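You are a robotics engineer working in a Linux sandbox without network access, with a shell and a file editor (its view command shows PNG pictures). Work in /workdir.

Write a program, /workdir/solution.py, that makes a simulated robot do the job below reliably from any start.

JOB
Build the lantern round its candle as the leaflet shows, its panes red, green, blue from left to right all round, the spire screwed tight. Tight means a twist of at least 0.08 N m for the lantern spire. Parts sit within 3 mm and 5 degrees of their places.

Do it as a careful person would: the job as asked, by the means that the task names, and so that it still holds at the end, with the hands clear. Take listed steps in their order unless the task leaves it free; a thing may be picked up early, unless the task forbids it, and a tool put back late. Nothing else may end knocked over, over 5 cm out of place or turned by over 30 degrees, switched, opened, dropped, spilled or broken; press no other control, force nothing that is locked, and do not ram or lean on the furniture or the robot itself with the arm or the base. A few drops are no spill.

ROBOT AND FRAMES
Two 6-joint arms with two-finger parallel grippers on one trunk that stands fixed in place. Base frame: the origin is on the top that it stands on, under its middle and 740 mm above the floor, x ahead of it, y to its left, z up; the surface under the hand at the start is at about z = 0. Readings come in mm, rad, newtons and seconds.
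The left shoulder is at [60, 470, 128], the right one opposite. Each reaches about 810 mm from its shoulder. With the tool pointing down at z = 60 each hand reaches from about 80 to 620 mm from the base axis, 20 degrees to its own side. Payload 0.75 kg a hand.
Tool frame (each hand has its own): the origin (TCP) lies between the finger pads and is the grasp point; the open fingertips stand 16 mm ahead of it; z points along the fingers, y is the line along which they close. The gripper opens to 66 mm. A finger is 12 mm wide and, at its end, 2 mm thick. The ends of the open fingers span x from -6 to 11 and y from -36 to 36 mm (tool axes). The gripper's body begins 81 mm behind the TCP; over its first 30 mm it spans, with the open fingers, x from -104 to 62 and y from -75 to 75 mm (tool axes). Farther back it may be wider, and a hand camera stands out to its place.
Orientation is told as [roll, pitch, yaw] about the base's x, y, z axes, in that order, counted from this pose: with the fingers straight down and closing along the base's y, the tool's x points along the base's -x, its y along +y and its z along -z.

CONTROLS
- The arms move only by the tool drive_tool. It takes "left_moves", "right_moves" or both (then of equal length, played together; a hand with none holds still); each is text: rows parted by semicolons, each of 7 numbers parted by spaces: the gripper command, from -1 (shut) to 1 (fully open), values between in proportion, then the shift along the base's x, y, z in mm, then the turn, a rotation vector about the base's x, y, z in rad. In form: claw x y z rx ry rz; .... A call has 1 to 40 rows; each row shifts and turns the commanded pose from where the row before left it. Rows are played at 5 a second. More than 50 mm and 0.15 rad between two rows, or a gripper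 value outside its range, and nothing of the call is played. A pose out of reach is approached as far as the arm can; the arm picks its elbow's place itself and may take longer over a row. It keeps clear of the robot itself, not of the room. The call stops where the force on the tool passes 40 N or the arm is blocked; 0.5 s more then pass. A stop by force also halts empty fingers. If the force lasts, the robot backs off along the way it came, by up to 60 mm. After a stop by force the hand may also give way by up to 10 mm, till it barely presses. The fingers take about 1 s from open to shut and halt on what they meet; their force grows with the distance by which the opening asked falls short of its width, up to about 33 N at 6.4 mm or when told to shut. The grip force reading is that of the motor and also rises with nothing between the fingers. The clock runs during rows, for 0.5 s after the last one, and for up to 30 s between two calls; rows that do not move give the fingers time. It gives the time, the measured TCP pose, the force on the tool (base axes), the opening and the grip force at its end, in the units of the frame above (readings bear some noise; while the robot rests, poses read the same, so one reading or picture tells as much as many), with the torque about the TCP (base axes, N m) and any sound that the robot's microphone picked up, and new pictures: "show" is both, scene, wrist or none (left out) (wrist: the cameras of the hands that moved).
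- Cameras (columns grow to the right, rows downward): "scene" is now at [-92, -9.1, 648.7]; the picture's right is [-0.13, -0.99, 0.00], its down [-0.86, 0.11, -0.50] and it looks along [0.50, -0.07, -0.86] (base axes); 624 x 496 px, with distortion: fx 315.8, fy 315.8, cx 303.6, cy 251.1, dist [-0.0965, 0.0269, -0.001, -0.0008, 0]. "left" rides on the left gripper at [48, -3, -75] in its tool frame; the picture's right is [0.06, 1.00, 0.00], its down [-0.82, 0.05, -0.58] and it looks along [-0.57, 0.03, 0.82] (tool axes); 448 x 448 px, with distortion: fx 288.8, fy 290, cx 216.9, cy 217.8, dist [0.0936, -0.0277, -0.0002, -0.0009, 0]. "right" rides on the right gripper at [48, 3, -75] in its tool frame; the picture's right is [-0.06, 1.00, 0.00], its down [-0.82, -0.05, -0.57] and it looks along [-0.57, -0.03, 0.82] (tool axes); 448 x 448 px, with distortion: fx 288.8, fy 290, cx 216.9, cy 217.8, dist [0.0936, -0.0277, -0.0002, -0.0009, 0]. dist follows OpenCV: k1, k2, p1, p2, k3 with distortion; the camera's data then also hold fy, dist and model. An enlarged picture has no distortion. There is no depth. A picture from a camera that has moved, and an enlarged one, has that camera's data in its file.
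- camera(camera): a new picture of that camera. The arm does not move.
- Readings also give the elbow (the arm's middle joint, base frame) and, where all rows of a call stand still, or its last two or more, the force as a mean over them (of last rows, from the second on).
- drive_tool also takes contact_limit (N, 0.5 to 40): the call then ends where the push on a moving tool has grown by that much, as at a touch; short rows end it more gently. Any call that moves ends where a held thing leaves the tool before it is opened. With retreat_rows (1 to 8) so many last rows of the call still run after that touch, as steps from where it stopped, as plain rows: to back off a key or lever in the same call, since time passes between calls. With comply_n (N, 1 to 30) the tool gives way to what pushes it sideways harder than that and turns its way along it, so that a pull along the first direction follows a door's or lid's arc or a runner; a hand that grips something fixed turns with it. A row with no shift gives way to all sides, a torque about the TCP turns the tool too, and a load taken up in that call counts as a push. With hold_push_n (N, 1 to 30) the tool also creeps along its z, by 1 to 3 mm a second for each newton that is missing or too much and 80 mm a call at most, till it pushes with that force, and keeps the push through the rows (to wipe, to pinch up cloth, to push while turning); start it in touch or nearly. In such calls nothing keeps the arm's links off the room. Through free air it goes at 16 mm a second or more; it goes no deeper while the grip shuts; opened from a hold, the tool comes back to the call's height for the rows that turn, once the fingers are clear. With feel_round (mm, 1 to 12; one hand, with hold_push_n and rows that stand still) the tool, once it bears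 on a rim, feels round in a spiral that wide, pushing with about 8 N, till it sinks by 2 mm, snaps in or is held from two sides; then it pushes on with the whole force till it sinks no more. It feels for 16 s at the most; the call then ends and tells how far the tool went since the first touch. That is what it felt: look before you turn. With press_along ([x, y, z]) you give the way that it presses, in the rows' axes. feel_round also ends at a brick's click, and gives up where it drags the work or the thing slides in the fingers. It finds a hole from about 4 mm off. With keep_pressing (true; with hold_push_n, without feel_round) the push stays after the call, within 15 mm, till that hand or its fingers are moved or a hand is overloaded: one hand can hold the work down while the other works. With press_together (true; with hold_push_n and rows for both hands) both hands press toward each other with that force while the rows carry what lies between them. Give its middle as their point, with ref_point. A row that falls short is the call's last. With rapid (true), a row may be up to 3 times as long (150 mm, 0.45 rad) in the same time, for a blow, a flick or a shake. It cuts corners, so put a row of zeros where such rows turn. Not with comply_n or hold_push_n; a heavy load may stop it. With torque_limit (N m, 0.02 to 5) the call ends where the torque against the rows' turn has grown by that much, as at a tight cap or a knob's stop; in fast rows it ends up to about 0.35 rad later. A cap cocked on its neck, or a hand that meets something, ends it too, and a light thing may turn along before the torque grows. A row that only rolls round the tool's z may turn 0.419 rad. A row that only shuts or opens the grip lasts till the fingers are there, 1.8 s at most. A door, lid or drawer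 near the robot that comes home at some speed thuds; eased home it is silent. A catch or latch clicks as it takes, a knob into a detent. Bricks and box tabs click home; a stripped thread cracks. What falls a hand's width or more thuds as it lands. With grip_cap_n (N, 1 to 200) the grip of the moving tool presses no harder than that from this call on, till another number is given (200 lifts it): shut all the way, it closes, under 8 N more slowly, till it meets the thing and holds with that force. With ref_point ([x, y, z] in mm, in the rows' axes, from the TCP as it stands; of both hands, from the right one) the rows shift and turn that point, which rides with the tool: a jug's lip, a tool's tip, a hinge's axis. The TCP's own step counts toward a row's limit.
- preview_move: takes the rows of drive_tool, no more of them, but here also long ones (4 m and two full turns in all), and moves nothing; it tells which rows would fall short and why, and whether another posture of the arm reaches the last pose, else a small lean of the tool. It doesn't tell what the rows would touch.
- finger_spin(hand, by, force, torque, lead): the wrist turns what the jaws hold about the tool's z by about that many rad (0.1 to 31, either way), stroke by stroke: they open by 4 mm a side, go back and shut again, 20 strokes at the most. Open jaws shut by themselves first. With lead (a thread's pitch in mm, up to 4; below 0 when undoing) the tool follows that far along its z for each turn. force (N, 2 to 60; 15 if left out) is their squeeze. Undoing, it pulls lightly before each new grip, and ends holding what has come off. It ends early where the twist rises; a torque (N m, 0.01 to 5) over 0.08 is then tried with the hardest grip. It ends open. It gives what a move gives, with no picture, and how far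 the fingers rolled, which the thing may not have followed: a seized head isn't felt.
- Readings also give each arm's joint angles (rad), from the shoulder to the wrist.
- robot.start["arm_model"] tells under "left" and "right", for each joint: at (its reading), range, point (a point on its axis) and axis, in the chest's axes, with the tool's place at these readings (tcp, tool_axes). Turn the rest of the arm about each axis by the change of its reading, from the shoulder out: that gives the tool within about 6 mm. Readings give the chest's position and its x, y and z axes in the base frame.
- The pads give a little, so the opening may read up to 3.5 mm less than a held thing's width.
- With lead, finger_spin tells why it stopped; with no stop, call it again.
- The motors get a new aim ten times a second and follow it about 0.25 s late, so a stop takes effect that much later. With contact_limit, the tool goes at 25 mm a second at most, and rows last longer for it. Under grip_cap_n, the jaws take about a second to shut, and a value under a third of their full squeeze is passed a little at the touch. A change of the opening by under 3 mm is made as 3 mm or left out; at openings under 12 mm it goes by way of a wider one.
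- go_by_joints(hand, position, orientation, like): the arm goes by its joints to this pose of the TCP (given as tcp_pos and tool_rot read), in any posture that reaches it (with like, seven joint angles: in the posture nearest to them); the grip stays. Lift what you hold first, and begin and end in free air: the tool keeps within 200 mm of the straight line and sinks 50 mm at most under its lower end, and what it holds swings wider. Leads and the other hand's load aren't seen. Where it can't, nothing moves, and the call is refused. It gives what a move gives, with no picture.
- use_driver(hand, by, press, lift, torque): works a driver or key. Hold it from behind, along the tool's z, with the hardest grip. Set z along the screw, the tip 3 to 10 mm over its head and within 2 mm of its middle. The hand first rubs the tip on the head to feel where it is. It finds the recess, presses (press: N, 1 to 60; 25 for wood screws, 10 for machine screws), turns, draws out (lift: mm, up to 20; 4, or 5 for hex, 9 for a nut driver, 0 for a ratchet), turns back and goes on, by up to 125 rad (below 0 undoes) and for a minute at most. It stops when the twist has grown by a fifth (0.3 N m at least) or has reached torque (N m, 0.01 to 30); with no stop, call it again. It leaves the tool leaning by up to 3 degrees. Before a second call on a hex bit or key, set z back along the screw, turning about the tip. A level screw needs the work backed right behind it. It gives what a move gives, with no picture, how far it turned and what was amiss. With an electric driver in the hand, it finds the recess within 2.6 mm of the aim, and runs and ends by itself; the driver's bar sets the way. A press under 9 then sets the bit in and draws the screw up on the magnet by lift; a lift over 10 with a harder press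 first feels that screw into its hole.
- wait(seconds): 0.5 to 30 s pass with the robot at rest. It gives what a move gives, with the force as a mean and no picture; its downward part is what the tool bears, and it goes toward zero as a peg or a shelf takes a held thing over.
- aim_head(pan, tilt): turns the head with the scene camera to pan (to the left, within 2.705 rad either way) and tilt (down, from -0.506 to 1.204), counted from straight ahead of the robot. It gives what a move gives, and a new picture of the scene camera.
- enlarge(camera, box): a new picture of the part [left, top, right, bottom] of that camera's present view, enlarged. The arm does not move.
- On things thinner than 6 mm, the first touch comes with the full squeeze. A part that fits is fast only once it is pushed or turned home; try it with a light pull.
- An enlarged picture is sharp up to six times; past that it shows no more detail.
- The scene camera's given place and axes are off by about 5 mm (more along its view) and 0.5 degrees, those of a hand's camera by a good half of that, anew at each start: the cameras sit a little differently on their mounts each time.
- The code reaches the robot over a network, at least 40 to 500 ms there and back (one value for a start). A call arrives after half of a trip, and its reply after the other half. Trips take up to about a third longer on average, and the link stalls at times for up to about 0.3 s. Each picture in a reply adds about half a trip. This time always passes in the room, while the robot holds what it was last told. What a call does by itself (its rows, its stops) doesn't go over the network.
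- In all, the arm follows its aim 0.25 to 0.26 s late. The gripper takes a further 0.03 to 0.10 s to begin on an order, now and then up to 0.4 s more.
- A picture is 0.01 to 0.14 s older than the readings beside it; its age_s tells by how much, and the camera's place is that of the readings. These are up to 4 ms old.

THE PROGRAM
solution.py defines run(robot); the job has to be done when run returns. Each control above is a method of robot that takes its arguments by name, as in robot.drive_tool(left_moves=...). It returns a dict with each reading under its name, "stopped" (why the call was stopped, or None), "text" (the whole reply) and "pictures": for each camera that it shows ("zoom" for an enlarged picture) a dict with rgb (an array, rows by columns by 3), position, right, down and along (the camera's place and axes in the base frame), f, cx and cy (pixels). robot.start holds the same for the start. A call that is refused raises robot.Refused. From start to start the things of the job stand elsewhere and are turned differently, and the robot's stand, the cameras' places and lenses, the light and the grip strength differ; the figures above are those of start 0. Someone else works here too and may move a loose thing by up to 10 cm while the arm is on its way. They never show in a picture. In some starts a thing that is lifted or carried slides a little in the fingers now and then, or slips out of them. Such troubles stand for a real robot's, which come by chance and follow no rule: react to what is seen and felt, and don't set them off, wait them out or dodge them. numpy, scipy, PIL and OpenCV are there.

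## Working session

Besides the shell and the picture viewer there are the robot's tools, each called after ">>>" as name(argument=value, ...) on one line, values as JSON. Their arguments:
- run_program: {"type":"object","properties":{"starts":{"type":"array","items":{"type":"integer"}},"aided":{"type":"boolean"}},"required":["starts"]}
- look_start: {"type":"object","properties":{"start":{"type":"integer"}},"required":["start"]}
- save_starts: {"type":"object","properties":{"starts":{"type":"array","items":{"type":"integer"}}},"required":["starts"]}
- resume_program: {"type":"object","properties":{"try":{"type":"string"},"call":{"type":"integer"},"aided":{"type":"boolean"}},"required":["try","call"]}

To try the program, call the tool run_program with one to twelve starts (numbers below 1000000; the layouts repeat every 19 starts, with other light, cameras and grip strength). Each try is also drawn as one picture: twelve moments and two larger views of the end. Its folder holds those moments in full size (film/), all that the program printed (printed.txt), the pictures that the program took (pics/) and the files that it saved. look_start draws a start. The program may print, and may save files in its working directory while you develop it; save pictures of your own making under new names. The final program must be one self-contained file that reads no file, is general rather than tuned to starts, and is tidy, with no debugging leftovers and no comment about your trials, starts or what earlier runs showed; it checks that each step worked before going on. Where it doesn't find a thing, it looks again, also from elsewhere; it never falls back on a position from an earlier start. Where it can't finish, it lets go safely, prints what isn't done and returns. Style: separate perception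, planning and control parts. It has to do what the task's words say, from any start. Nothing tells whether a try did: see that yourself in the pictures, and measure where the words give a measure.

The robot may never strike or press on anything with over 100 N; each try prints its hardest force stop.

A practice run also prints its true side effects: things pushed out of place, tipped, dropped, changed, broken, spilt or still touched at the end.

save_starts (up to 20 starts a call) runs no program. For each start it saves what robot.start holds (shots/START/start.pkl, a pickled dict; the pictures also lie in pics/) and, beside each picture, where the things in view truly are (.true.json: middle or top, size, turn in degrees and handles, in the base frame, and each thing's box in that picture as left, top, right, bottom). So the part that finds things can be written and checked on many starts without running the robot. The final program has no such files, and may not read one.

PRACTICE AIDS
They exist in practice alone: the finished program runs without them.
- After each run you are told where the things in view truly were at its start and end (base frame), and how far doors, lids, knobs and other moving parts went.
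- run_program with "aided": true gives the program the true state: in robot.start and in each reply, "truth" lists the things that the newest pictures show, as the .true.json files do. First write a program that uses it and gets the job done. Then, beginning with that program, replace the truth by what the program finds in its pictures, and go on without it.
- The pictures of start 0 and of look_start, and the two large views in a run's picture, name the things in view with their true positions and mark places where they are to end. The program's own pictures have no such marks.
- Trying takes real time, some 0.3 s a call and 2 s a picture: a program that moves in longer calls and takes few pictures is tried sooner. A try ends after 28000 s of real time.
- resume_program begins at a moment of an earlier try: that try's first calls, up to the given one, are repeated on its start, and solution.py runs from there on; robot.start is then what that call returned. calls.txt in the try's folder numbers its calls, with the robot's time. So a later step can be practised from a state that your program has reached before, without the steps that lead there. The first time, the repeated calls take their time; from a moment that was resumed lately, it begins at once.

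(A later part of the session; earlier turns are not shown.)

View /workdir/view/a.png

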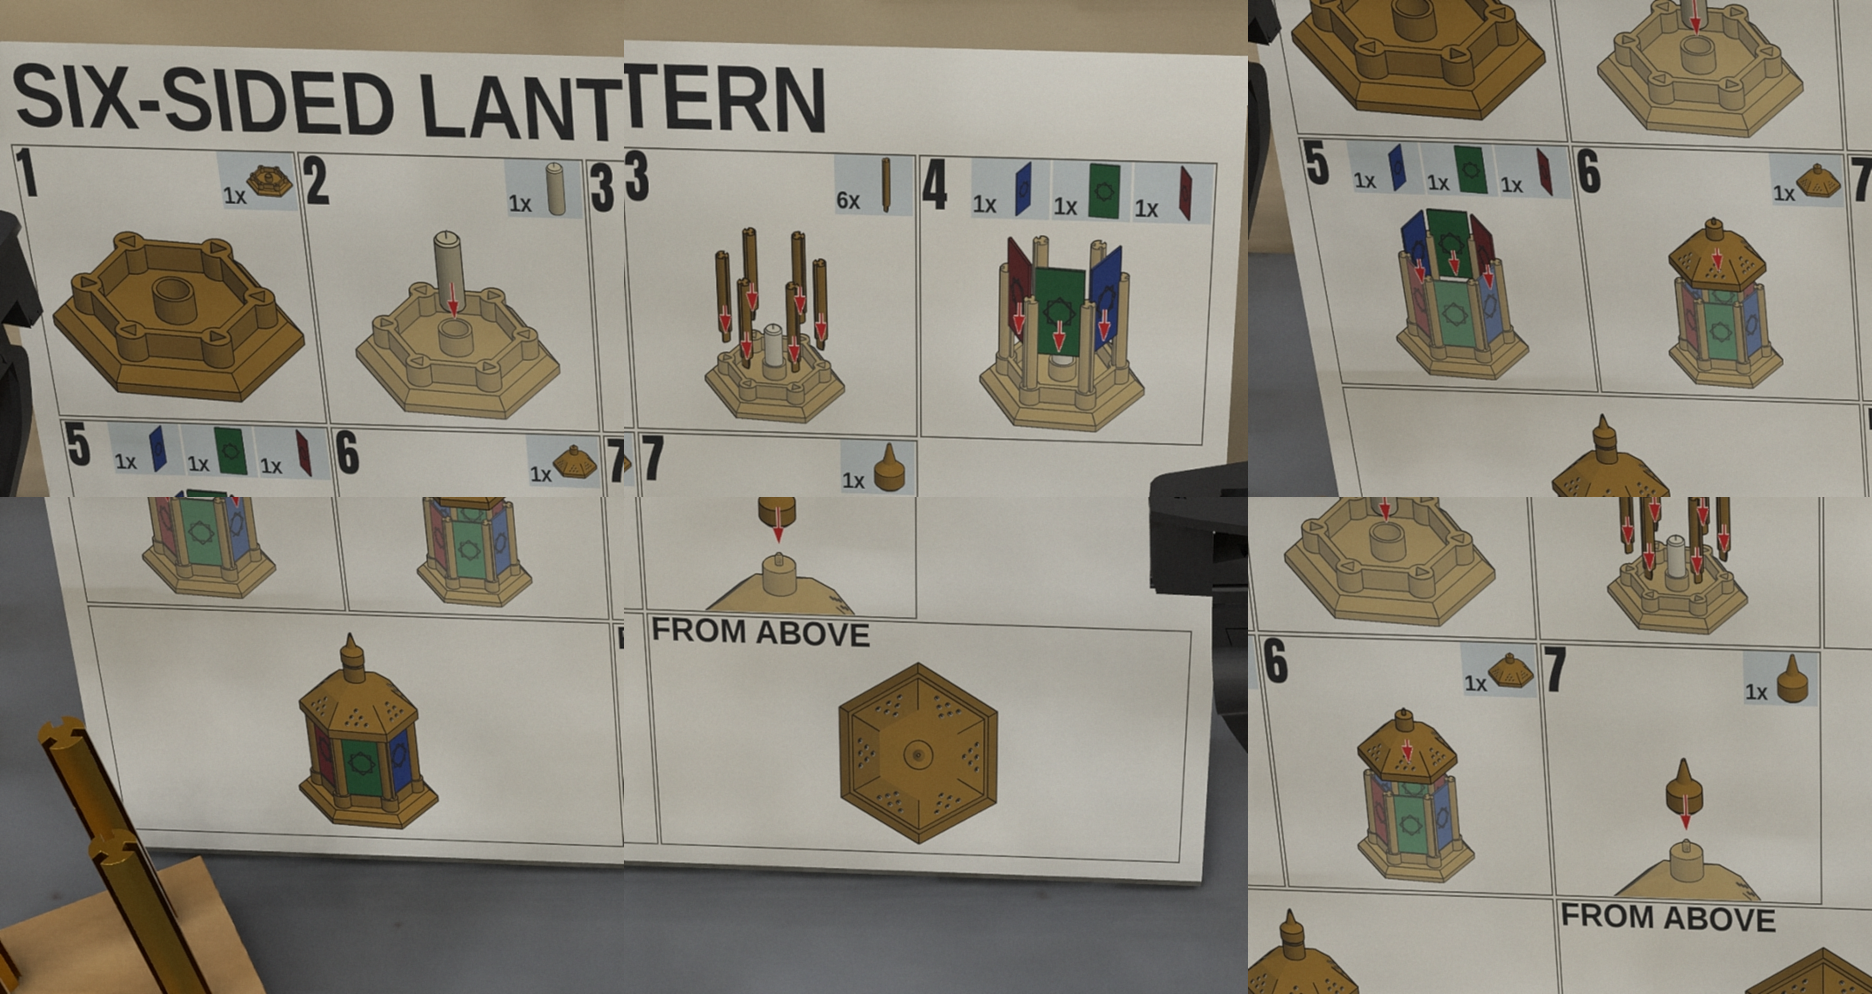

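View /workdir/view/b.png

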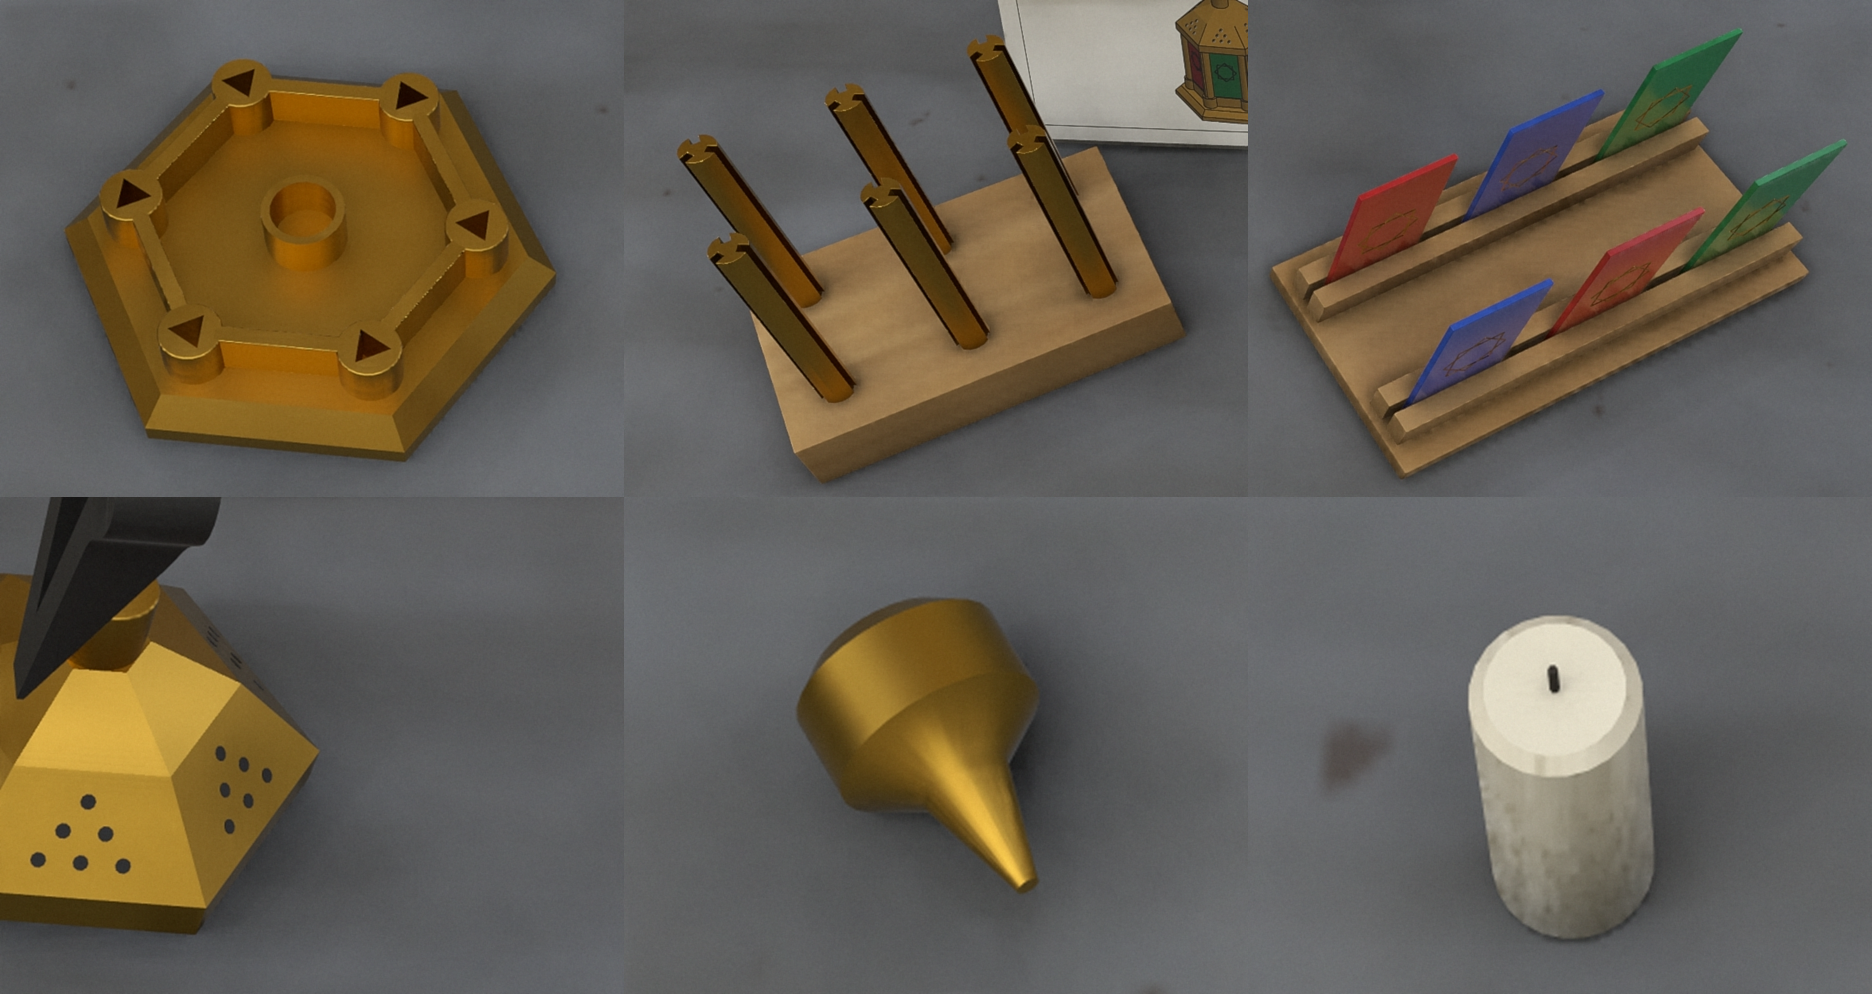

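View /workdir/runs/002_start16/film.png

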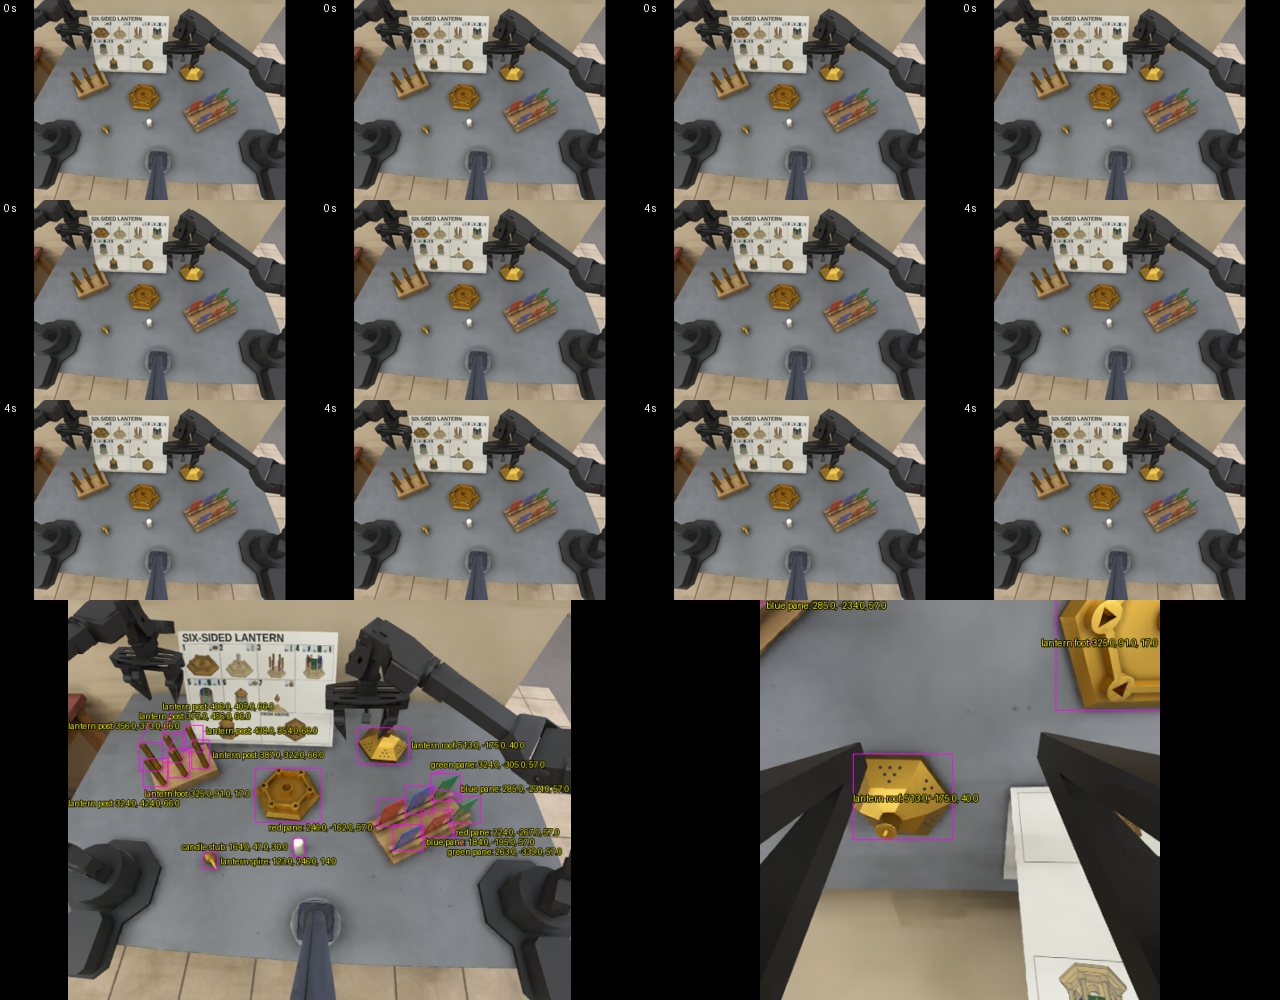

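```bash
cd /workdir
cat > lab.py <<'EOF'
import numpy as np, pickle
from scipy.spatial.transform import Rotation as Rot
R0=np.diag([-1.,1,-1])
def rpy2R(rpy): return Rot.from_euler('xyz',rpy).as_matrix()@R0
def R2rpy(R): return Rot.from_matrix(R@R0).as_euler('xyz')
def rv(R): return Rot.from_matrix(R).as_rotvec()
def ex(v): return Rot.from_rotvec(v).as_matrix()
np.set_printoptions(precision=2,suppress=True,linewidth=200)
class Lab:
    def __init__(s,robot):
        s.robot=robot; s.r=robot.start; s.log=[]
        s.cmd={h:s.pose(h) for h in('left','right')}
        s.grip={h:(1.0 if s.r[h+'_width']>60 else -1) for h in('left','right')}
    def pose(s,h): return np.array(s.r[h+'_tcp_pos'],float),rpy2R(s.r[h+'_tool_rot'])
    def rows(s,h,rows,**kw):
        txt=';'.join(' '.join('%.5f'%v for v in r) for r in rows)
        s.r=s.robot.drive_tool(**{h+'_moves':txt},**kw)
        p,R=s.cmd[h]
        for r in rows:
            p=p+np.array(r[1:4]);R=ex(r[4:7])@R
        s.cmd[h]=(p,R); s.grip[h]=rows[-1][0]
        return s.r
    def goto(s,h,p,R=None,step=30,astep=0.12,hold=1,grip=None,**kw):
        p0,Ra=s.cmd[h]
        if R is None:R=Ra
        d=np.array(p,float)-p0;w=rv(R@Ra.T)
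        n=int(max(1,np.ceil(np.linalg.norm(d)/step),np.ceil(np.linalg.norm(w)/astep)))
        g=s.grip[h] if grip is None else grip
        rows=[[g,*(d/n),*(w/n)]]*n+[[g,0,0,0,0,0,0]]*hold
        while rows:
            s.rows(h,rows[:40],**kw);rows=rows[40:]
        return s.r
    def show(s,h,tag=''):
        p,R=s.pose(h);pc,Rc=s.cmd[h]
        print(tag,'t=%.1f'%s.r['time_s'],'p',p,'err',p-pc,'rot err deg',np.degrees(rv(R@Rc.T)),'F',s.r[h+'_force'],'w',s.r[h+'_width'],s.r[h+'_grip_force'],s.r['stopped'])
    def pic(s,cam,tag,box=None):
        r=s.robot.camera(camera=cam) if box is None else s.robot.enlarge(camera=cam,box=[int(b) for b in box])
        p=r['pictures'][cam if box is None else 'zoom']
        s.log.append(dict(tag=tag,cam=cam,pic=p,state={k:v for k,v in s.r.items() if k not in('pictures','text')},truth=r.get('truth')))
        return p
    def save(s): pickle.dump(s.log,open('log.pkl','wb'))
EOF
cat > solution.py <<'EOF'
import sys; sys.path.insert(0,'/workdir')
from lab import *
def run(robot):
    L=Lab(robot)
    L.show('left','start')
    r=L.goto('left',[325,91,200],rpy2R([0,0,0]))
    print(r['text']); print([k for k in r])
    L.show('left','above')
    L.goto('left',[325,91,200]); L.show('left','zero')
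    L.goto('left',[325,91,200]); L.show('left','zero')
    L.goto('left',[325,91,120]); L.show('left','down')
    L.pic('left','foot')
    for ax in range(3):
        for sg in (1,-1):
            for k in range(8):
                d=np.zeros(3);d[ax]=sg*1.5
                L.goto('left',L.cmd['left'][0]+d); L.show('left',f'{ax} {sg}')
    L.pic('left','foot')
    L.save()
EOF
```

```text
(no output)
```

>>> run_program(starts=[16], aided=true)

```text
start 16: the program ran to its end; ended at 60 s after 54 calls; force stops 0; side effects: none; picture: runs/003_start16/film.png
truly, at the start (base frame, mm): lantern foot middle [325.0, 91.0, 17.0], turned -123.0 degrees; candle stub middle [164.0, 47.0, 30.0], turned 72.0 degrees; lantern post middle [324.0, 424.0, 66.0], turned 32.0 degrees; lantern post middle [356.0, 373.0, 66.0], turned 32.0 degrees; lantern post middle [387.0, 322.0, 66.0], turned 32.0 degrees; lantern post middle [375.0, 456.0, 66.0], turned 32.0 degrees; lantern post middle [406.0, 405.0, 66.0], turned 32.0 degrees; lantern post middle [438.0, 354.0, 66.0], turned 32.0 degrees; red pane middle [224.0, -267.0, 57.0], turned -61.0 degrees; green pane middle [324.0, -305.0, 57.0], turned -61.0 degrees; blue pane middle [184.0, -195.0, 57.0], turned -61.0 degrees; red pane middle [246.0, -162.0, 57.0], turned -61.0 degrees; green pane middle [263.0, -339.0, 57.0], turned -61.0 degrees; blue pane middle [285.0, -234.0, 57.0], turned -61.0 degrees; lantern roof middle [513.0, -175.0, 40.0], turned -62.0 degrees; lantern spire middle [123.0, 246.0, 14.0], turned 41.0 degrees
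truly, at the end (base frame, mm): lantern foot middle [325.0, 91.0, 17.0], turned -123.0 degrees; candle stub middle [164.0, 47.0, 30.0], turned 72.0 degrees; lantern post middle [324.0, 424.0, 66.0], turned 32.0 degrees; lantern post middle [356.0, 373.0, 66.0], turned 32.0 degrees; lantern post middle [387.0, 322.0, 66.0], turned 32.0 degrees; lantern post middle [375.0, 456.0, 66.0], turned 32.0 degrees; lantern post middle [406.0, 405.0, 66.0], turned 32.0 degrees; lantern post middle [438.0, 354.0, 66.0], turned 32.0 degrees; red pane middle [224.0, -267.0, 57.0], turned -61.0 degrees; green pane middle [324.0, -305.0, 57.0], turned -61.0 degrees; blue pane middle [184.0, -195.0, 57.0], turned -61.0 degrees; red pane middle [246.0, -162.0, 57.0], turned -61.0 degrees; green pane middle [263.0, -339.0, 57.0], turned -61.0 degrees; blue pane middle [285.0, -234.0, 57.0], turned -61.0 degrees; lantern roof middle [513.0, -175.0, 40.0], turned -62.0 degrees; lantern spire middle [123.0, 246.0, 14.0], turned 41.0 degrees
r deg [ 1.49  0.11 -0.  ] F [-1.5, 2.3, -3.4] w 66.1 0.0 None
1 -1 t=39.1 p [324.7  99.7 113.3] err [-0.3  4.2 -6.7] rot err deg [ 1.32 -0.11  0.  ] F [-1.6, 2.8, -2.4] w 66.1 0.1 None
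1 -1 t=40.2 p [324.3  97.2 115.1] err [-0.7  3.2 -4.9] rot err deg [ 1.03 -0.34  0.  ] F [-2.8, 4.2, -1.3] w 66.1 0.0 None
1 -1 t=41.3 p [324.6  95.4 117.6] err [-0.4  2.9 -2.4] rot err deg [ 0.74 -0.52  0.  ] F [-2.4, 4.8, -1.9] w 66.1 0.1 None
1 -1 t=42.4 p [324.1  93.7 120.1] err [-0.9  2.7  0.1] rot err deg [ 0.63 -0.63  0.  ] F [-4.3, 5.1, -1.9] w 66.1 0.1 None
2 1 t=43.5 p [324.1  93.6 120.3] err [-0.9  2.6 -1.2] rot err deg [ 0.63 -0.63  0.  ] F [-3.6, 4.9, -1.3] w 66.1 0.1 None
2 1 t=44.6 p [324.  94. 121.] err [-1.  3. -2.] rot err deg [ 0.8  -0.52  0.  ] F [-3.0, 5.0, -2.4] w 66.1 0.0 None
2 1 t=45.7 p [323.8  94.1 121.5] err [-1.2  3.1 -3. ] rot err deg [ 0.92 -0.4   0.  ] F [-3.6, 5.1, -1.3] w 66.1 0.0 None
2 1 t=46.8 p [323.4  94.4 121.9] err [-1.6  3.4 -4.1] rot err deg [ 1.03 -0.4  -0.11] F [-2.7, 5.1, -1.4] w 66.1 0.0 None
2 1 t=47.9 p [324.2  93.5 124.7] err [-0.8  2.5 -2.8] rot err deg [ 0.8  -0.52  0.  ] F [-3.9, 5.2, -1.7] w 66.1 0.1 None
2 1 t=49.0 p [324.1  93.2 126. ] err [-0.9  2.2 -3. ] rot err deg [ 0.92 -0.4   0.  ] F [-1.7, 5.1, -1.5] w 66.1 0.0 None
2 1 t=50.1 p [324.   93.  126.6] err [-1.   2.  -3.9] rot err deg [ 0.92 -0.4  -0.11] F [-3.1, 4.7, -1.7] w 66.1 0.0 None
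2 1 t=51.2 p [324.2  92.9 128.4] err [-0.8  1.9 -3.6] rot err deg [ 0.92 -0.4   0.  ] F [-3.0, 4.8, -2.2] w 66.1 0.0 None
2 -1 t=52.3 p [324.2  92.7 128.6] err [-0.8  1.7 -1.9] rot err deg [ 0.92 -0.4   0.  ] F [0.4, -0.1, 0.0] w 66.1 0.1 None
2 -1 t=53.4 p [324.8  92.  128.4] err [-0.2  1.  -0.6] rot err deg [ 0.57 -0.57  0.  ] F [2.1, -3.0, 2.4] w 66.1 0.1 None
2 -1 t=54.5 p [324.9  91.7 128. ] err [-0.1  0.7  0.5] rot err deg [ 0.57 -0.69 -0.11] F [2.5, -2.9, 2.4] w 66.1 0.1 None
2 -1 t=55.6 p [324.3  91.9 125.2] err [-0.7  0.9 -0.8] rot err deg [ 0.57 -0.57 -0.11] F [2.2, -3.9, 1.7] w 66.1 0.1 None
2 -1 t=56.7 p [324.2  91.9 125. ] err [-0.8  0.9  0.5] rot err deg [ 0.57 -0.57 -0.11] F [1.8, -2.5, 1.6] w 66.1 0.0 None
2 -1 t=57.8 p [324.4  91.8 124.5] err [-0.6  0.8  1.5] rot err deg [ 0.51 -0.69 -0.11] F [0.0, -1.1, 1.2] w 66.1 0.0 None
2 -1 t=58.9 p [324.5  92.  123.5] err [-0.5  1.   2. ] rot err deg [ 0.51 -0.69 -0.11] F [2.1, -3.1, 2.0] w 66.1 0.0 None
2 -1 t=60.0 p [324.3  91.6 122.3] err [-0.7  0.6  2.3] rot err deg [ 0.4  -0.8  -0.11] F [1.6, -1.7, 2.0] w 66.1 0.0 None
```

```bash
cd /workdir; cat runs/003_start16/printed.txt | head -60 | cut -c1-330; ls runs/003_start16 runs/003_start16/pics
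```

```text
start t=0.0 p [448.4 386.1 216.9] err [0. 0. 0.] rot err deg [0. 0. 0.] F [-0.4, -0.5, 1.1] w 66.1 0.1 None
time_s: 3.0
left_tcp_pos: [324.7, 92.9, 200.8]
left_tool_rot: [0.01, -0.009, -0.002]
left_force: [-5.2, 7.2, -2.4]
left_wrist_torque: [-0.18, -0.04, -0.04]
left_width: 66.1
left_grip_force: 0.1
left_joint angles: [0.965, 0.361, 0.0, 1.166, -0.012, 1.618, 0.962]
left_elbow: [151.9, 337.1, 387.9]
right_tcp_pos: [346.1, -74.1, 215.4]
right_tool_rot: [-0.01, 0.009, 0.002]
right_force: [0.5, -0.6, 0.6]
right_wrist_torque: [0.02, 0.03, 0.02]
right_width: 66.1
right_grip_force: 0.0
right_joint angles: [0.944, 0.499, 0.0, 0.897, 0.0, 1.759, 0.942]
right_elbow: [175.0, -311.0, 362.9]
left joints allow a turn about the tool's z of: [4.014, -2.094]
chest position: [0.1, -0.0, 128.0]
chest axes: [[1.0, 0.0, 0.0], [0.0, 1.0, 0.0], [0.0, 0.0, 1.0]]
head pan, tilt: [0.058, 1.031]
['stopped', 'text', 'time_s', 'left_tcp_pos', 'left_tool_rot', 'left_force', 'left_wrist_torque', 'left_width', 'left_grip_force', 'left_joint angles', 'left_elbow', 'right_tcp_pos', 'right_tool_rot', 'right_force', 'right_wrist_torque', 'right_width', 'right_grip_force', 'right_joint angles', 'right_elbow', "left joints allow a
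above t=3.0 p [324.7  92.9 200.8] err [-0.3  1.9  0.8] rot err deg [ 0.57 -0.52 -0.11] F [-5.2, 7.2, -2.4] w 66.1 0.1 None
zero t=4.2 p [324.8  92.7 200.9] err [-0.2  1.7  0.9] rot err deg [ 0.57 -0.52 -0.11] F [-3.6, 6.4, -3.3] w 66.1 0.1 None
zero t=5.3 p [324.8  92.5 201.1] err [-0.2  1.5  1.1] rot err deg [ 0.57 -0.52 -0.11] F [-4.0, 5.8, -3.0] w 66.1 0.0 None
down t=6.8 p [325.   90.9 126.7] err [ 0.  -0.1  6.7] rot err deg [ 0.23 -0.8  -0.23] F [0.9, -1.1, 3.0] w 66.1 0.1 None
0 1 t=8.2 p [325.   91.2 125.1] err [-1.5  0.2  5.1] rot err deg [ 0.29 -0.69 -0.17] F [0.3, 0.3, 2.2] w 66.1 0.0 None
0 1 t=9.3 p [326.5  91.9 123.7] err [-1.5  0.9  3.7] rot err deg [ 0.4  -0.63 -0.11] F [-3.4, 3.4, -1.0] w 66.1 0.1 None
0 1 t=10.4 p [327.2  92.7 122.5] err [-2.3  1.7  2.5] rot err deg [ 0.57 -0.52 -0.11] F [-4.8, 6.1, -2.1] w 66.1 0.0 None
0 1 t=11.5 p [328.5  92.8 122.7] err [-2.5  1.8  2.7] rot err deg [ 0.57 -0.52 -0.11] F [-4.6, 6.6, -0.8] w 66.1 0.0 None
0 1 t=12.6 p [329.4  92.9 121.9] err [-3.1  1.9  1.9] rot err deg [ 0.69 -0.52 -0.11] F [-4.8, 5.7, -1.3] w 66.1 0.0 None
0 1 t=13.7 p [331.4  92.9 121.9] err [-2.6  1.9  1.9] rot err deg [ 0.57 -0.52 -0.11] F [-4.3, 6.0, -2.7] w 66.1 0.2 None
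0 1 t=14.8 p [333.1  92.5 121.6] err [-2.4  1.5  1.6] rot err deg [ 0.57 -0.52 -0.11] F [-5.5, 6.4, -1.1] w 66.1 0.0 None
0 1 t=15.9 p [334.2  93.1 121.6] err [-2.8  2.1  1.6] rot err deg [ 0.57 -0.52 -0.11] F [-3.4, 5.6, -1.5] w 66.1 0.1 None
0 -1 t=17.0 p [334.3  93.  121.7] err [-1.2  2.   1.7] rot err deg [ 0.57 -0.52 -0.11] F [-3.1, 4.4, -1.3] w 66.1 0.2 None
0 -1 t=18.2 p [333.8  92.6 121.7] err [-0.2  1.6  1.7] rot err deg [ 0.57 -0.52  0.  ] F [0.9, -0.4, 1.5] w 66.1 0.0 None
0 -1 t=19.2 p [333.2  92.3 121.5] err [0.7 1.3 1.5] rot err deg [ 0.57 -0.52 -0.11] F [2.0, -2.5, 2.4] w 66.1 0.0 None
0 -1 t=20.4 p [331.4  91.9 120.1] err [0.4 0.9 0.1] rot err deg [ 0.8  -0.4  -0.11] F [0.8, -0.7, 1.1] w 66.1 0.1 None
0 -1 t=21.5 p [329.9  92.4 119.2] err [ 0.4  1.4 -0.8] rot err deg [ 0.97 -0.29 -0.11] F [3.2, -3.3, 1.6] w 66.1 0.0 None
0 -1 t=22.6 p [328.6  92.6 116.4] err [ 0.6  1.6 -3.6] rot err deg [ 1.09 -0.17  0.  ] F [3.5, -4.8, 1.2] w 66.1 0.1 None
0 -1 t=23.6 p [326.6  91.8 114.9] err [ 0.1  0.8 -5.1] rot err deg [ 1.09 -0.17  0.  ] F [4.1, -4.9, 2.0] w 66.1 0.0 None
0 -1 t=24.7 p [325.9  92.4 114. ] err [ 0.9  1.4 -6. ] rot err deg [ 1.2  -0.11  0.  ] F [3.1, -4.6, 1.3] w 66.1 0.0 None
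1 1 t=25.8 p [325.3  93.3 112.5] err [ 0.3  0.8 -7.5] rot err deg [1.38 0.   0.  ] F [4.4, -5.8, 1.1] w 66.1 0.1 None
1 1 t=26.9 p [324.5  94.5 110.7] err [-0.5  0.5 -9.3] rot err deg [ 1.6   0.11 -0.  ] F [4.3, -6.0, 1.6] w 66.1 0.1 None
1 1 t=28.0 p [324.4  94.8 109.8] err [ -0.6  -0.7 -10.2] rot err deg [ 1.6   0.11 -0.12] F [4.8, -6.9, 0.0] w 66.1 0.1 None
1 1 t=29.1 p [323.8  96.2 108.5] err [ -1.2  -0.8 -11.5] rot err deg [ 1.78  0.23 -0.12] F [4.9, -7.2, 0.3] w 66.1 0.2 None
1 1 t=30.2 p [323.7  97.9 108.2] err [ -1.3  -0.6 -11.8] rot err deg [ 1.78  0.28 -0.12] F [4.8, -7.6, 0.1] w 66.1 0.0 None
1 1 t=31.3 p [323.3  99.6 108. ] err [ -1.7  -0.4 -12. ] rot err deg [ 1.78  0.28 -0.12] F [5.0, -7.6, 0.6] w 66.1 0.1 None
1 1 t=32.4 p [323.4 100.8 109. ] err [ -1.6  -0.7 -11. ] rot err deg [ 1.78  0.23 -0.12] F [4.4, -8.3, 0.6] w 66.1 0.1 None
1 1 t=33.5 p [323.3 101.3 108.8] err [ -1.7  -1.7 -11.2] rot err deg [ 1.78  0.28 -0.12] F [4.8, -7.0, 0.6] w 66.1 0.1 None
1 -1 t=34.7 p [324.2 101.9 109.5] err [ -0.8   0.4 -10.5] rot err deg [ 1.72  0.23 -0.12] F [3.1, -5.6, -0.1] w 66.1 0.1 None
1 -1 t=35.8 p [324.2 102.  109.7] err [ -0.8   2.  -10.3] rot err deg [ 1.72  0.23 -0.12] F [0.0, -2.0, -0.6] w 66.1 0.1 None
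1 -1 t=36.9 p [324.2 101.8 110. ] err [ -0.8   3.3 -10. ] rot err deg [ 1.6   0.11 -0.12] F [1.5, -0.6, -2.2] w 66.1 0.1 None
1 -1 t=38.0 p [324.2 101.3 110.7] err [-0.8  4.3 -9.3] rot err deg [ 1.49  0.11 -0.  ] F [-1.5, 2.3, -3.4] w 66.1 0.0 None
1 -1 t=39.1 p [324.7  99.7 113.3] err [-0.3  4.2 -6.7] rot err deg [ 1.32 -0.11  0.  ] F [-1.6, 2.8, -2.4] w 66.1 0.1 None
1 -1 t=40.2 p [324.3  97.2 115.1] err [-0.7  3.2 -4.9] rot err deg [ 1.03 -0.34  0.  ] F [-2.8, 4.2, -1.3] w 66.1 0.0 None
1 -1 t=41.3 p [324.6  95.4 117.6] err [-0.4  2.9 -2.4] rot err deg [ 0.74 -0.52  0.  ] F [-2.4, 4.8, -1.9] w 66.1 0.1 None
1 -1 t=42.4 p [324.1  93.7 120.1] err [-0.9  2.7  0.1] rot err deg [ 0.63 -0.63  0.  ] F [-4.3, 5.1, -1.9] w 66.1 0.1 None
2 1 t=43.5 p [324.1  93.6 120.3] err [-0.9  2.6 -1.2] rot err deg [ 0.63 -0.63  0.  ] F [-3.6, 4.9, -1.3] w 66.1 0.1 None
runs/003_start16:
calls.txt
film
film.png
log.pkl
pics
printed.txt
solution.py

runs/003_start16/pics:
000_left.json
000_left.png
000_right.json
000_right.png
000_scene.json
000_scene.png
006_left.json
006_left.png
065_left.json
065_left.png
```

```bash
cd /workdir; cat > mos.py <<'EOF'
import cv2,numpy as np,sys
def mos(g,n=3,scale=1):
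    H=max(x.shape[0] for x in g);W=max(x.shape[1] for x in g)
    g=[cv2.copyMakeBorder(x,0,H-x.shape[0],0,W-x.shape[1],cv2.BORDER_CONSTANT) for x in g]
    while len(g)%n: g.append(np.zeros_like(g[0]))
    m=np.vstack([np.hstack(g[i:i+n]) for i in range(0,len(g),n)])
    return m if scale==1 else cv2.resize(m,None,fx=scale,fy=scale,interpolation=cv2.INTER_AREA)
if __name__=='__main__':
    n=int(sys.argv[1]); cv2.imwrite('/workdir/view/a.png',mos([cv2.imread(f) for f in sys.argv[2:]],n))
EOF
python3 mos.py 2 runs/003_start16/pics/006_left.png runs/003_start16/pics/065_left.png; cat runs/003_start16/calls.txt | head; python3 -c "
import pickle
l=pickle.load(open('runs/003_start16/log.pkl','rb'))
print(l[0]['truth']); print(l[0]['state'].keys())"
```

```text
1 3.0 s drive_tool
2 4.2 s drive_tool
3 5.3 s drive_tool
4 6.8 s drive_tool
5 7.0 s camera
6 8.2 s drive_tool
7 9.3 s drive_tool
8 10.4 s drive_tool
9 11.5 s drive_tool
10 12.6 s drive_tool
[{'name': 'lantern foot', 'centre': [325.0, 91.0, 17.0], 'size': [152.0, 176.0, 33.0], 'yaw': -123.0, 'tilt': 0, 'foot_top_z': [0.0, 33.0]}, {'name': 'candle stub', 'centre': [164.0, 47.0, 30.0], 'size': [22.0, 22.0, 60.0], 'yaw': 72.0, 'tilt': 0, 'foot_top_z': [0.0, 60.0]}, {'name': 'lantern post', 'centre': [324.0, 424.0, 66.0], 'size': [16.0, 16.0, 112.0], 'yaw': 32.0, 'tilt': 0, 'foot_top_z': [10.0, 122.0]}, {'name': 'lantern post', 'centre': [356.0, 373.0, 66.0], 'size': [16.0, 16.0, 112.0], 'yaw': 32.0, 'tilt': 0, 'foot_top_z': [10.0, 122.0]}, {'name': 'lantern post', 'centre': [387.0, 322.0, 66.0], 'size': [16.0, 16.0, 112.0], 'yaw': 32.0, 'tilt': 0, 'foot_top_z': [10.0, 122.0]}, {'name': 'lantern post', 'centre': [375.0, 456.0, 66.0], 'size': [16.0, 16.0, 112.0], 'yaw': 32.0, 'tilt': 0, 'foot_top_z': [10.0, 122.0]}, {'name':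 'lantern post', 'centre': [406.0, 405.0, 66.0], 'size': [16.0, 16.0, 112.0], 'yaw': 32.0, 'tilt': 0, 'foot_top_z': [10.0, 122.0]}, {'name': 'lantern post', 'centre': [438.0, 354.0, 66.0], 'size': [16.0, 16.0, 112.0], 'yaw': 32.0, 'tilt': 0, 'foot_top_z': [10.0, 122.0]}, {'name': 'red pane', 'centre': [224.0, -267.0, 57.0], 'size': [52.0, 3.0, 94.0], 'yaw': -61.0, 'tilt': 1, 'foot_top_z': [10.0, 104.0]}, {'name': 'green pane', 'centre': [324.0, -305.0, 57.0], 'size': [52.0, 3.0, 94.0], 'yaw': -61.0, 'tilt': 1, 'foot_top_z': [10.0, 104.0]}, {'name': 'blue pane', 'centre': [184.0, -195.0, 57.0], 'size': [52.0, 3.0, 94.0], 'yaw': -61.0, 'tilt': 1, 'foot_top_z': [10.0, 104.0]}, {'name': 'red pane', 'centre': [246.0, -162.0, 57.0], 'size': [52.0, 3.0, 94.0], 'yaw': -61.0, 'tilt': 1, 'foot_top_z': [10.0, 104.0]}, {'name': 'green pane', 'centre': [263.0, -339.0, 57.0], 'size': [52.0, 3.0, 94.0], 'yaw': -61.0, 'tilt': 1, 'foot_top_z': [10.0, 104.0]}, {'name': 'blue pane', 'centre': [285.0, -234.0, 57.0], 'size': [52.0, 3.0, 94.0], 'yaw': -61.0, 'tilt': 1, 'foot_top_z': [10.0, 104.0]}, {'name': 'lantern roof', 'centre': [513.0, -175.0, 40.0], 'size': [127.0, 147.0, 80.0], 'yaw': -62.0, 'tilt': 0, 'foot_top_z': [0.0, 80.0]}, {'name': 'lantern spire', 'centre': [123.0, 246.0, 14.0], 'size': [28.0, 28.0, 42.0], 'yaw': 41.0, 'tilt': 90, 'foot_top_z': [0.0, 28.0]}]
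dict_keys(['stopped', 'time_s', 'left_tcp_pos', 'left_tool_rot', 'left_force', 'left_wrist_torque', 'left_width', 'left_grip_force', 'left_joint angles', 'left_elbow', 'right_tcp_pos', 'right_tool_rot', 'right_force', 'right_wrist_torque', 'right_width', 'right_grip_force', 'right_joint angles', 'right_elbow', "left joints allow a turn about the tool's z of", 'chest position', 'chest axes', 'head pan, tilt', 'truth'])
```

View /workdir/view/a.png

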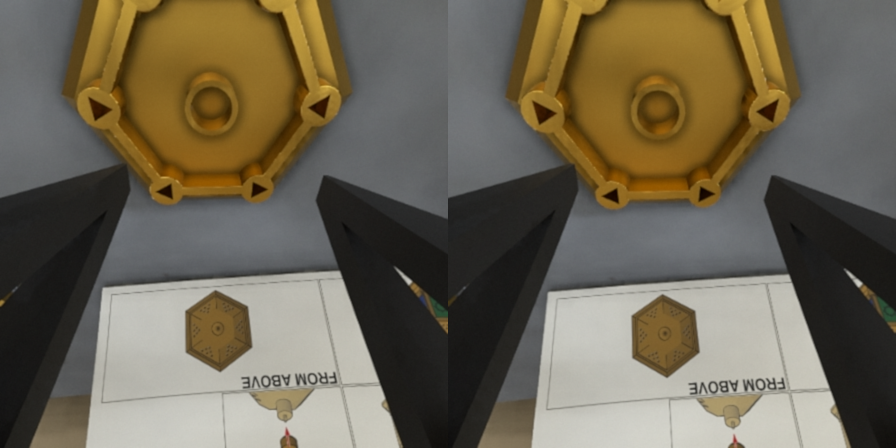

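```bash
cd /workdir; cat >> lab.py <<'EOF'

def cam_in_tool(L,h):
    st=L.robot.start; p=st['pictures'].get(h)
    if p is None: p=L.robot.camera(camera=h)['pictures'][h]
    P=np.array(st[h+'_tcp_pos']);R=rpy2R(st[h+'_tool_rot'])
    return R.T@(p['position']-P),R.T@np.array([p['right'],p['down'],p['along']]).T
def look(L,h,target,dist,yaw,pitch,off=0.3,**kw):
    """tool yawed and pitched; target lies off rad above the camera's axis"""
    R=ex([0,0,yaw])@ex([0,pitch,0])@R0
    a=0.61-off
    d=R@np.array([-np.sin(a),0,np.cos(a)])
    c=np.array(target)-d*dist
    p=c-R@np.array([48,0,-75.])
    L.goto(h,p,R,**kw); L.show(h,'look')
def proj(p,X):
    d=np.array(X)-p['position'];z=d@p['along']
    return np.array([p['cx']+p['f']*(d@p['right'])/z,p['cy']+p['f']*(d@p['down'])/z])
def box(c,w,W=448,H=448):
    x=np.clip(c[0]-w/2,0,W-w);y=np.clip(c[1]-w/2,0,H-w)
    return [x,y,x+w,y+w]
EOF
cat > solution.py <<'EOF'
import sys,time; sys.path.insert(0,'/workdir')
from lab import *
def run(robot):
    t0=time.time()
    L=Lab(robot)
    L.goto('right',[346,-300,260])
    L.goto('left',[400,300,260])
    L.pic('scene','foot',[228,198,318,280])
    F=[325,91,25]
    for yaw,pitch,dist in((0,0.3,220),(-1.0,-0.5,230),(-1.8,0,220)):
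        look(L,'left',F,dist,yaw,pitch)
        p=L.pic('left','foot'); c=proj(p,F)
        L.pic('left','foot',box(c,260))
        for dx in(-55,55):
            for dy in(-50,50):
                L.pic('left','foot',box(c+[dx,dy],130))
    L.goto('left',[340,250,260])
    T=[387,322,122]
    for yaw,pitch,dist in((0,0.3,150),(-0.6,-0.5,170)):
        look(L,'left',T,dist,yaw,pitch)
        p=L.pic('left','post'); c=proj(p,T)
        L.pic('left','post',box(c,90))
        L.pic('left','post',box(proj(p,[387,322,40]),110))
    L.goto('left',[250,250,260])
    T=[123,246,14]
    for yaw,pitch,dist in((-0.85,0.3,160),(-2.4,-0.6,190)):
        look(L,'left',T,dist,yaw,pitch)
        p=L.pic('left','spire'); c=proj(p,T)
        L.pic('left','spire',box(c,130))
    L.goto('left',[300,350,260],rpy2R([0,0,0]))
    T=[513,-175,45]
    for yaw,pitch,dist in((0.5,0.3,230),(0.5,-0.6,240)):
        look(L,'right',T,dist,yaw,pitch)
        p=L.pic('right','roof'); c=proj(p,T)
        L.pic('right','roof',box(c,240))
        L.pic('right','roof',box(proj(p,[513,-175,70]),100))
    L.goto('right',[346,-300,260])
    T=[285,-234,70]
    for yaw,pitch,dist in((0.5,0.0,230),(2.07,0,200)):
        look(L,'right',T,dist,yaw,pitch)
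        p=L.pic('right','pane'); c=proj(p,T)
        L.pic('right','pane',box(c,160))
    L.save(); print(time.time()-t0)
EOF
```

```text
(no output)
```

>>> run_program(starts=[16])

```text
start 16: the program ran to its end; ended at 59 s after 56 calls; force stops 0; side effects: none; picture: runs/004_start16/film.png
truly, at the start (base frame, mm): lantern foot middle [325.0, 91.0, 17.0], turned -123.0 degrees; candle stub middle [164.0, 47.0, 30.0], turned 72.0 degrees; lantern post middle [324.0, 424.0, 66.0], turned 32.0 degrees; lantern post middle [356.0, 373.0, 66.0], turned 32.0 degrees; lantern post middle [387.0, 322.0, 66.0], turned 32.0 degrees; lantern post middle [375.0, 456.0, 66.0], turned 32.0 degrees; lantern post middle [406.0, 405.0, 66.0], turned 32.0 degrees; lantern post middle [438.0, 354.0, 66.0], turned 32.0 degrees; red pane middle [224.0, -267.0, 57.0], turned -61.0 degrees; green pane middle [324.0, -305.0, 57.0], turned -61.0 degrees; blue pane middle [184.0, -195.0, 57.0], turned -61.0 degrees; red pane middle [246.0, -162.0, 57.0], turned -61.0 degrees; green pane middle [263.0, -339.0, 57.0], turned -61.0 degrees; blue pane middle [285.0, -234.0, 57.0], turned -61.0 degrees; lantern roof middle [513.0, -175.0, 40.0], turned -62.0 degrees; lantern spire middle [123.0, 246.0, 14.0], turned 41.0 degrees
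truly, at the end (base frame, mm): lantern foot middle [325.0, 91.0, 17.0], turned -123.0 degrees; candle stub middle [164.0, 47.0, 30.0], turned 72.0 degrees; lantern post middle [324.0, 424.0, 66.0], turned 32.0 degrees; lantern post middle [356.0, 373.0, 66.0], turned 32.0 degrees; lantern post middle [387.0, 322.0, 66.0], turned 32.0 degrees; lantern post middle [375.0, 456.0, 66.0], turned 32.0 degrees; lantern post middle [406.0, 405.0, 66.0], turned 32.0 degrees; lantern post middle [438.0, 354.0, 66.0], turned 32.0 degrees; red pane middle [224.0, -267.0, 57.0], turned -61.0 degrees; green pane middle [324.0, -305.0, 57.0], turned -61.0 degrees; blue pane middle [184.0, -195.0, 57.0], turned -61.0 degrees; red pane middle [246.0, -162.0, 57.0], turned -61.0 degrees; green pane middle [263.0, -339.0, 57.0], turned -61.0 degrees; blue pane middle [285.0, -234.0, 57.0], turned -61.0 degrees; lantern roof middle [513.0, -175.0, 40.0], turned -62.0 degrees; lantern spire middle [123.0, 246.0, 14.0], turned 41.0 degrees
look t=7.0 p [348.2  93.3 157.4] err [ 1.71  2.3  -1.75] rot err deg [ 0.55 -0.57  0.35] F [-6.5, 7.4, -2.8] w 66.1 0.0 None
look t=11.9 p [275.7 165.3 138.5] err [-1.48 -0.17 -2.28] rot err deg [ 0.53  0.76 -0.19] F [3.6, -4.9, 0.4] w 66.1 0.1 None
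look t=16.3 p [328.4 113.8 160.2] err [-0.94  4.19  0.69] rot err deg [-0.58  1.07  0.45] F [-5.1, 5.9, -2.8] w 66.1 0.2 None
look t=24.3 p [406.8 322.5 188.8] err [-2.39  0.5   2.64] rot err deg [ 0.16 -0.4  -0.45] F [-5.8, 1.3, -2.8] w 66.1 0.2 None
look t=27.9 p [349.3 347.6 195.2] err [-0.52  0.16 -1.21] rot err deg [-0.28  0.4  -0.13] F [5.2, -2.9, 1.5] w 66.1 0.0 None
look t=33.1 p [138.9 232.   96. ] err [1.32 2.6  7.84] rot err deg [-1.33 -0.74  0.5 ] F [0.6, 0.2, 1.4] w 66.1 0.1 None
look t=37.6 p [170.2 294.2 102.1] err [-2.97  2.24  6.29] rot err deg [-0.2   0.91 -0.04] F [-3.9, 2.1, -0.2] w 66.1 0.1 None
look t=45.5 p [ 483.4 -203.4  213.1] err [-48.37 -38.66  23.95] rot err deg [ 3.37 -6.6  -9.25] F [-11.4, -7.1, -9.2] w 66.1 0.0 None
look t=49.0 p [ 362.5 -267.4  178.2] err [-56.15 -40.85  20.7 ] rot err deg [ 7.31 -0.69 -5.66] F [4.0, 3.0, -0.1] w 66.1 0.0 None
look t=53.8 p [ 207.8 -291.5  243.5] err [-57.75 -46.87  29.46] rot err deg [ 4.13 -3.91 -7.92] F [-2.3, -3.3, -3.1] w 66.1 0.1 None
look t=58.1 p [ 231.3 -289.5  213.3] err [-59.93 -44.08  27.83] rot err deg [ 3.73  4.83 -8.34] F [-3.4, -2.0, -2.5] w 66.1 0.0 None
40.807106733322144
```

```bash
cd /workdir; python3 -c "
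import pickle,cv2
from mos import mos
l=pickle.load(open('runs/004_start16/log.pkl','rb'))
for i,x in enumerate(l): print(i,x['tag'],x['cam'],x['pic']['rgb'].shape,x['pic']['f'],end='; ')
g=lambda idx:[l[i]['pic']['rgb'][...,::-1] for i in idx]
cv2.imwrite('view/a.png',mos(g([2,3,4,6,8,9,10,12,14,15,16,18]),4))
cv2.imwrite('view/b.png',mos(g([20,21,23,24,26,28,30,31,33,34,36,38]),4))
"
```

```text
0 foot scene (497, 624, 3) 2141.3; 1 foot left (448, 448, 3) 288.8; 2 foot left (448, 448, 3) 507.1; 3 foot left (448, 448, 3) 1018.0; 4 foot left (448, 448, 3) 1011.0; 5 foot left (448, 448, 3) 1012.3; 6 foot left (448, 448, 3) 1006.6; 7 foot left (448, 448, 3) 288.8; 8 foot left (448, 448, 3) 507.1; 9 foot left (448, 448, 3) 1014.8; 10 foot left (448, 448, 3) 1007.9; 11 foot left (448, 448, 3) 1013.5; 12 foot left (448, 448, 3) 1008.6; 13 foot left (448, 448, 3) 288.8; 14 foot left (448, 448, 3) 507.1; 15 foot left (448, 448, 3) 1014.2; 16 foot left (448, 448, 3) 1008.6; 17 foot left (448, 448, 3) 1013.5; 18 foot left (448, 448, 3) 1008.6; 19 post left (448, 448, 3) 288.8; 20 post left (448, 448, 3) 1444.5; 21 post left (448, 448, 3) 1181.8; 22 post left (448, 448, 3) 288.8; 23 post left (448, 448, 3) 1443.2; 24 post left (448, 448, 3) 1193.8; 25 spire left (448, 448, 3) 288.8; 26 spire left (448, 448, 3) 1001.1; 27 spire left (448, 448, 3) 288.8; 28 spire left (448, 448, 3) 1001.1; 29 roof right (448, 448, 3) 288.8; 30 roof right (448, 448, 3) 548.9; 31 roof right (448, 448, 3) 1298.4; 32 roof right (448, 448, 3) 288.8; 33 roof right (448, 448, 3) 547.8; 34 roof right (448, 448, 3) 1298.4; 35 pane right (448, 448, 3) 288.8; 36 pane right (448, 448, 3) 815.8; 37 pane right (448, 448, 3) 288.8; 38 pane right (448, 448, 3) 834.2; 
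```

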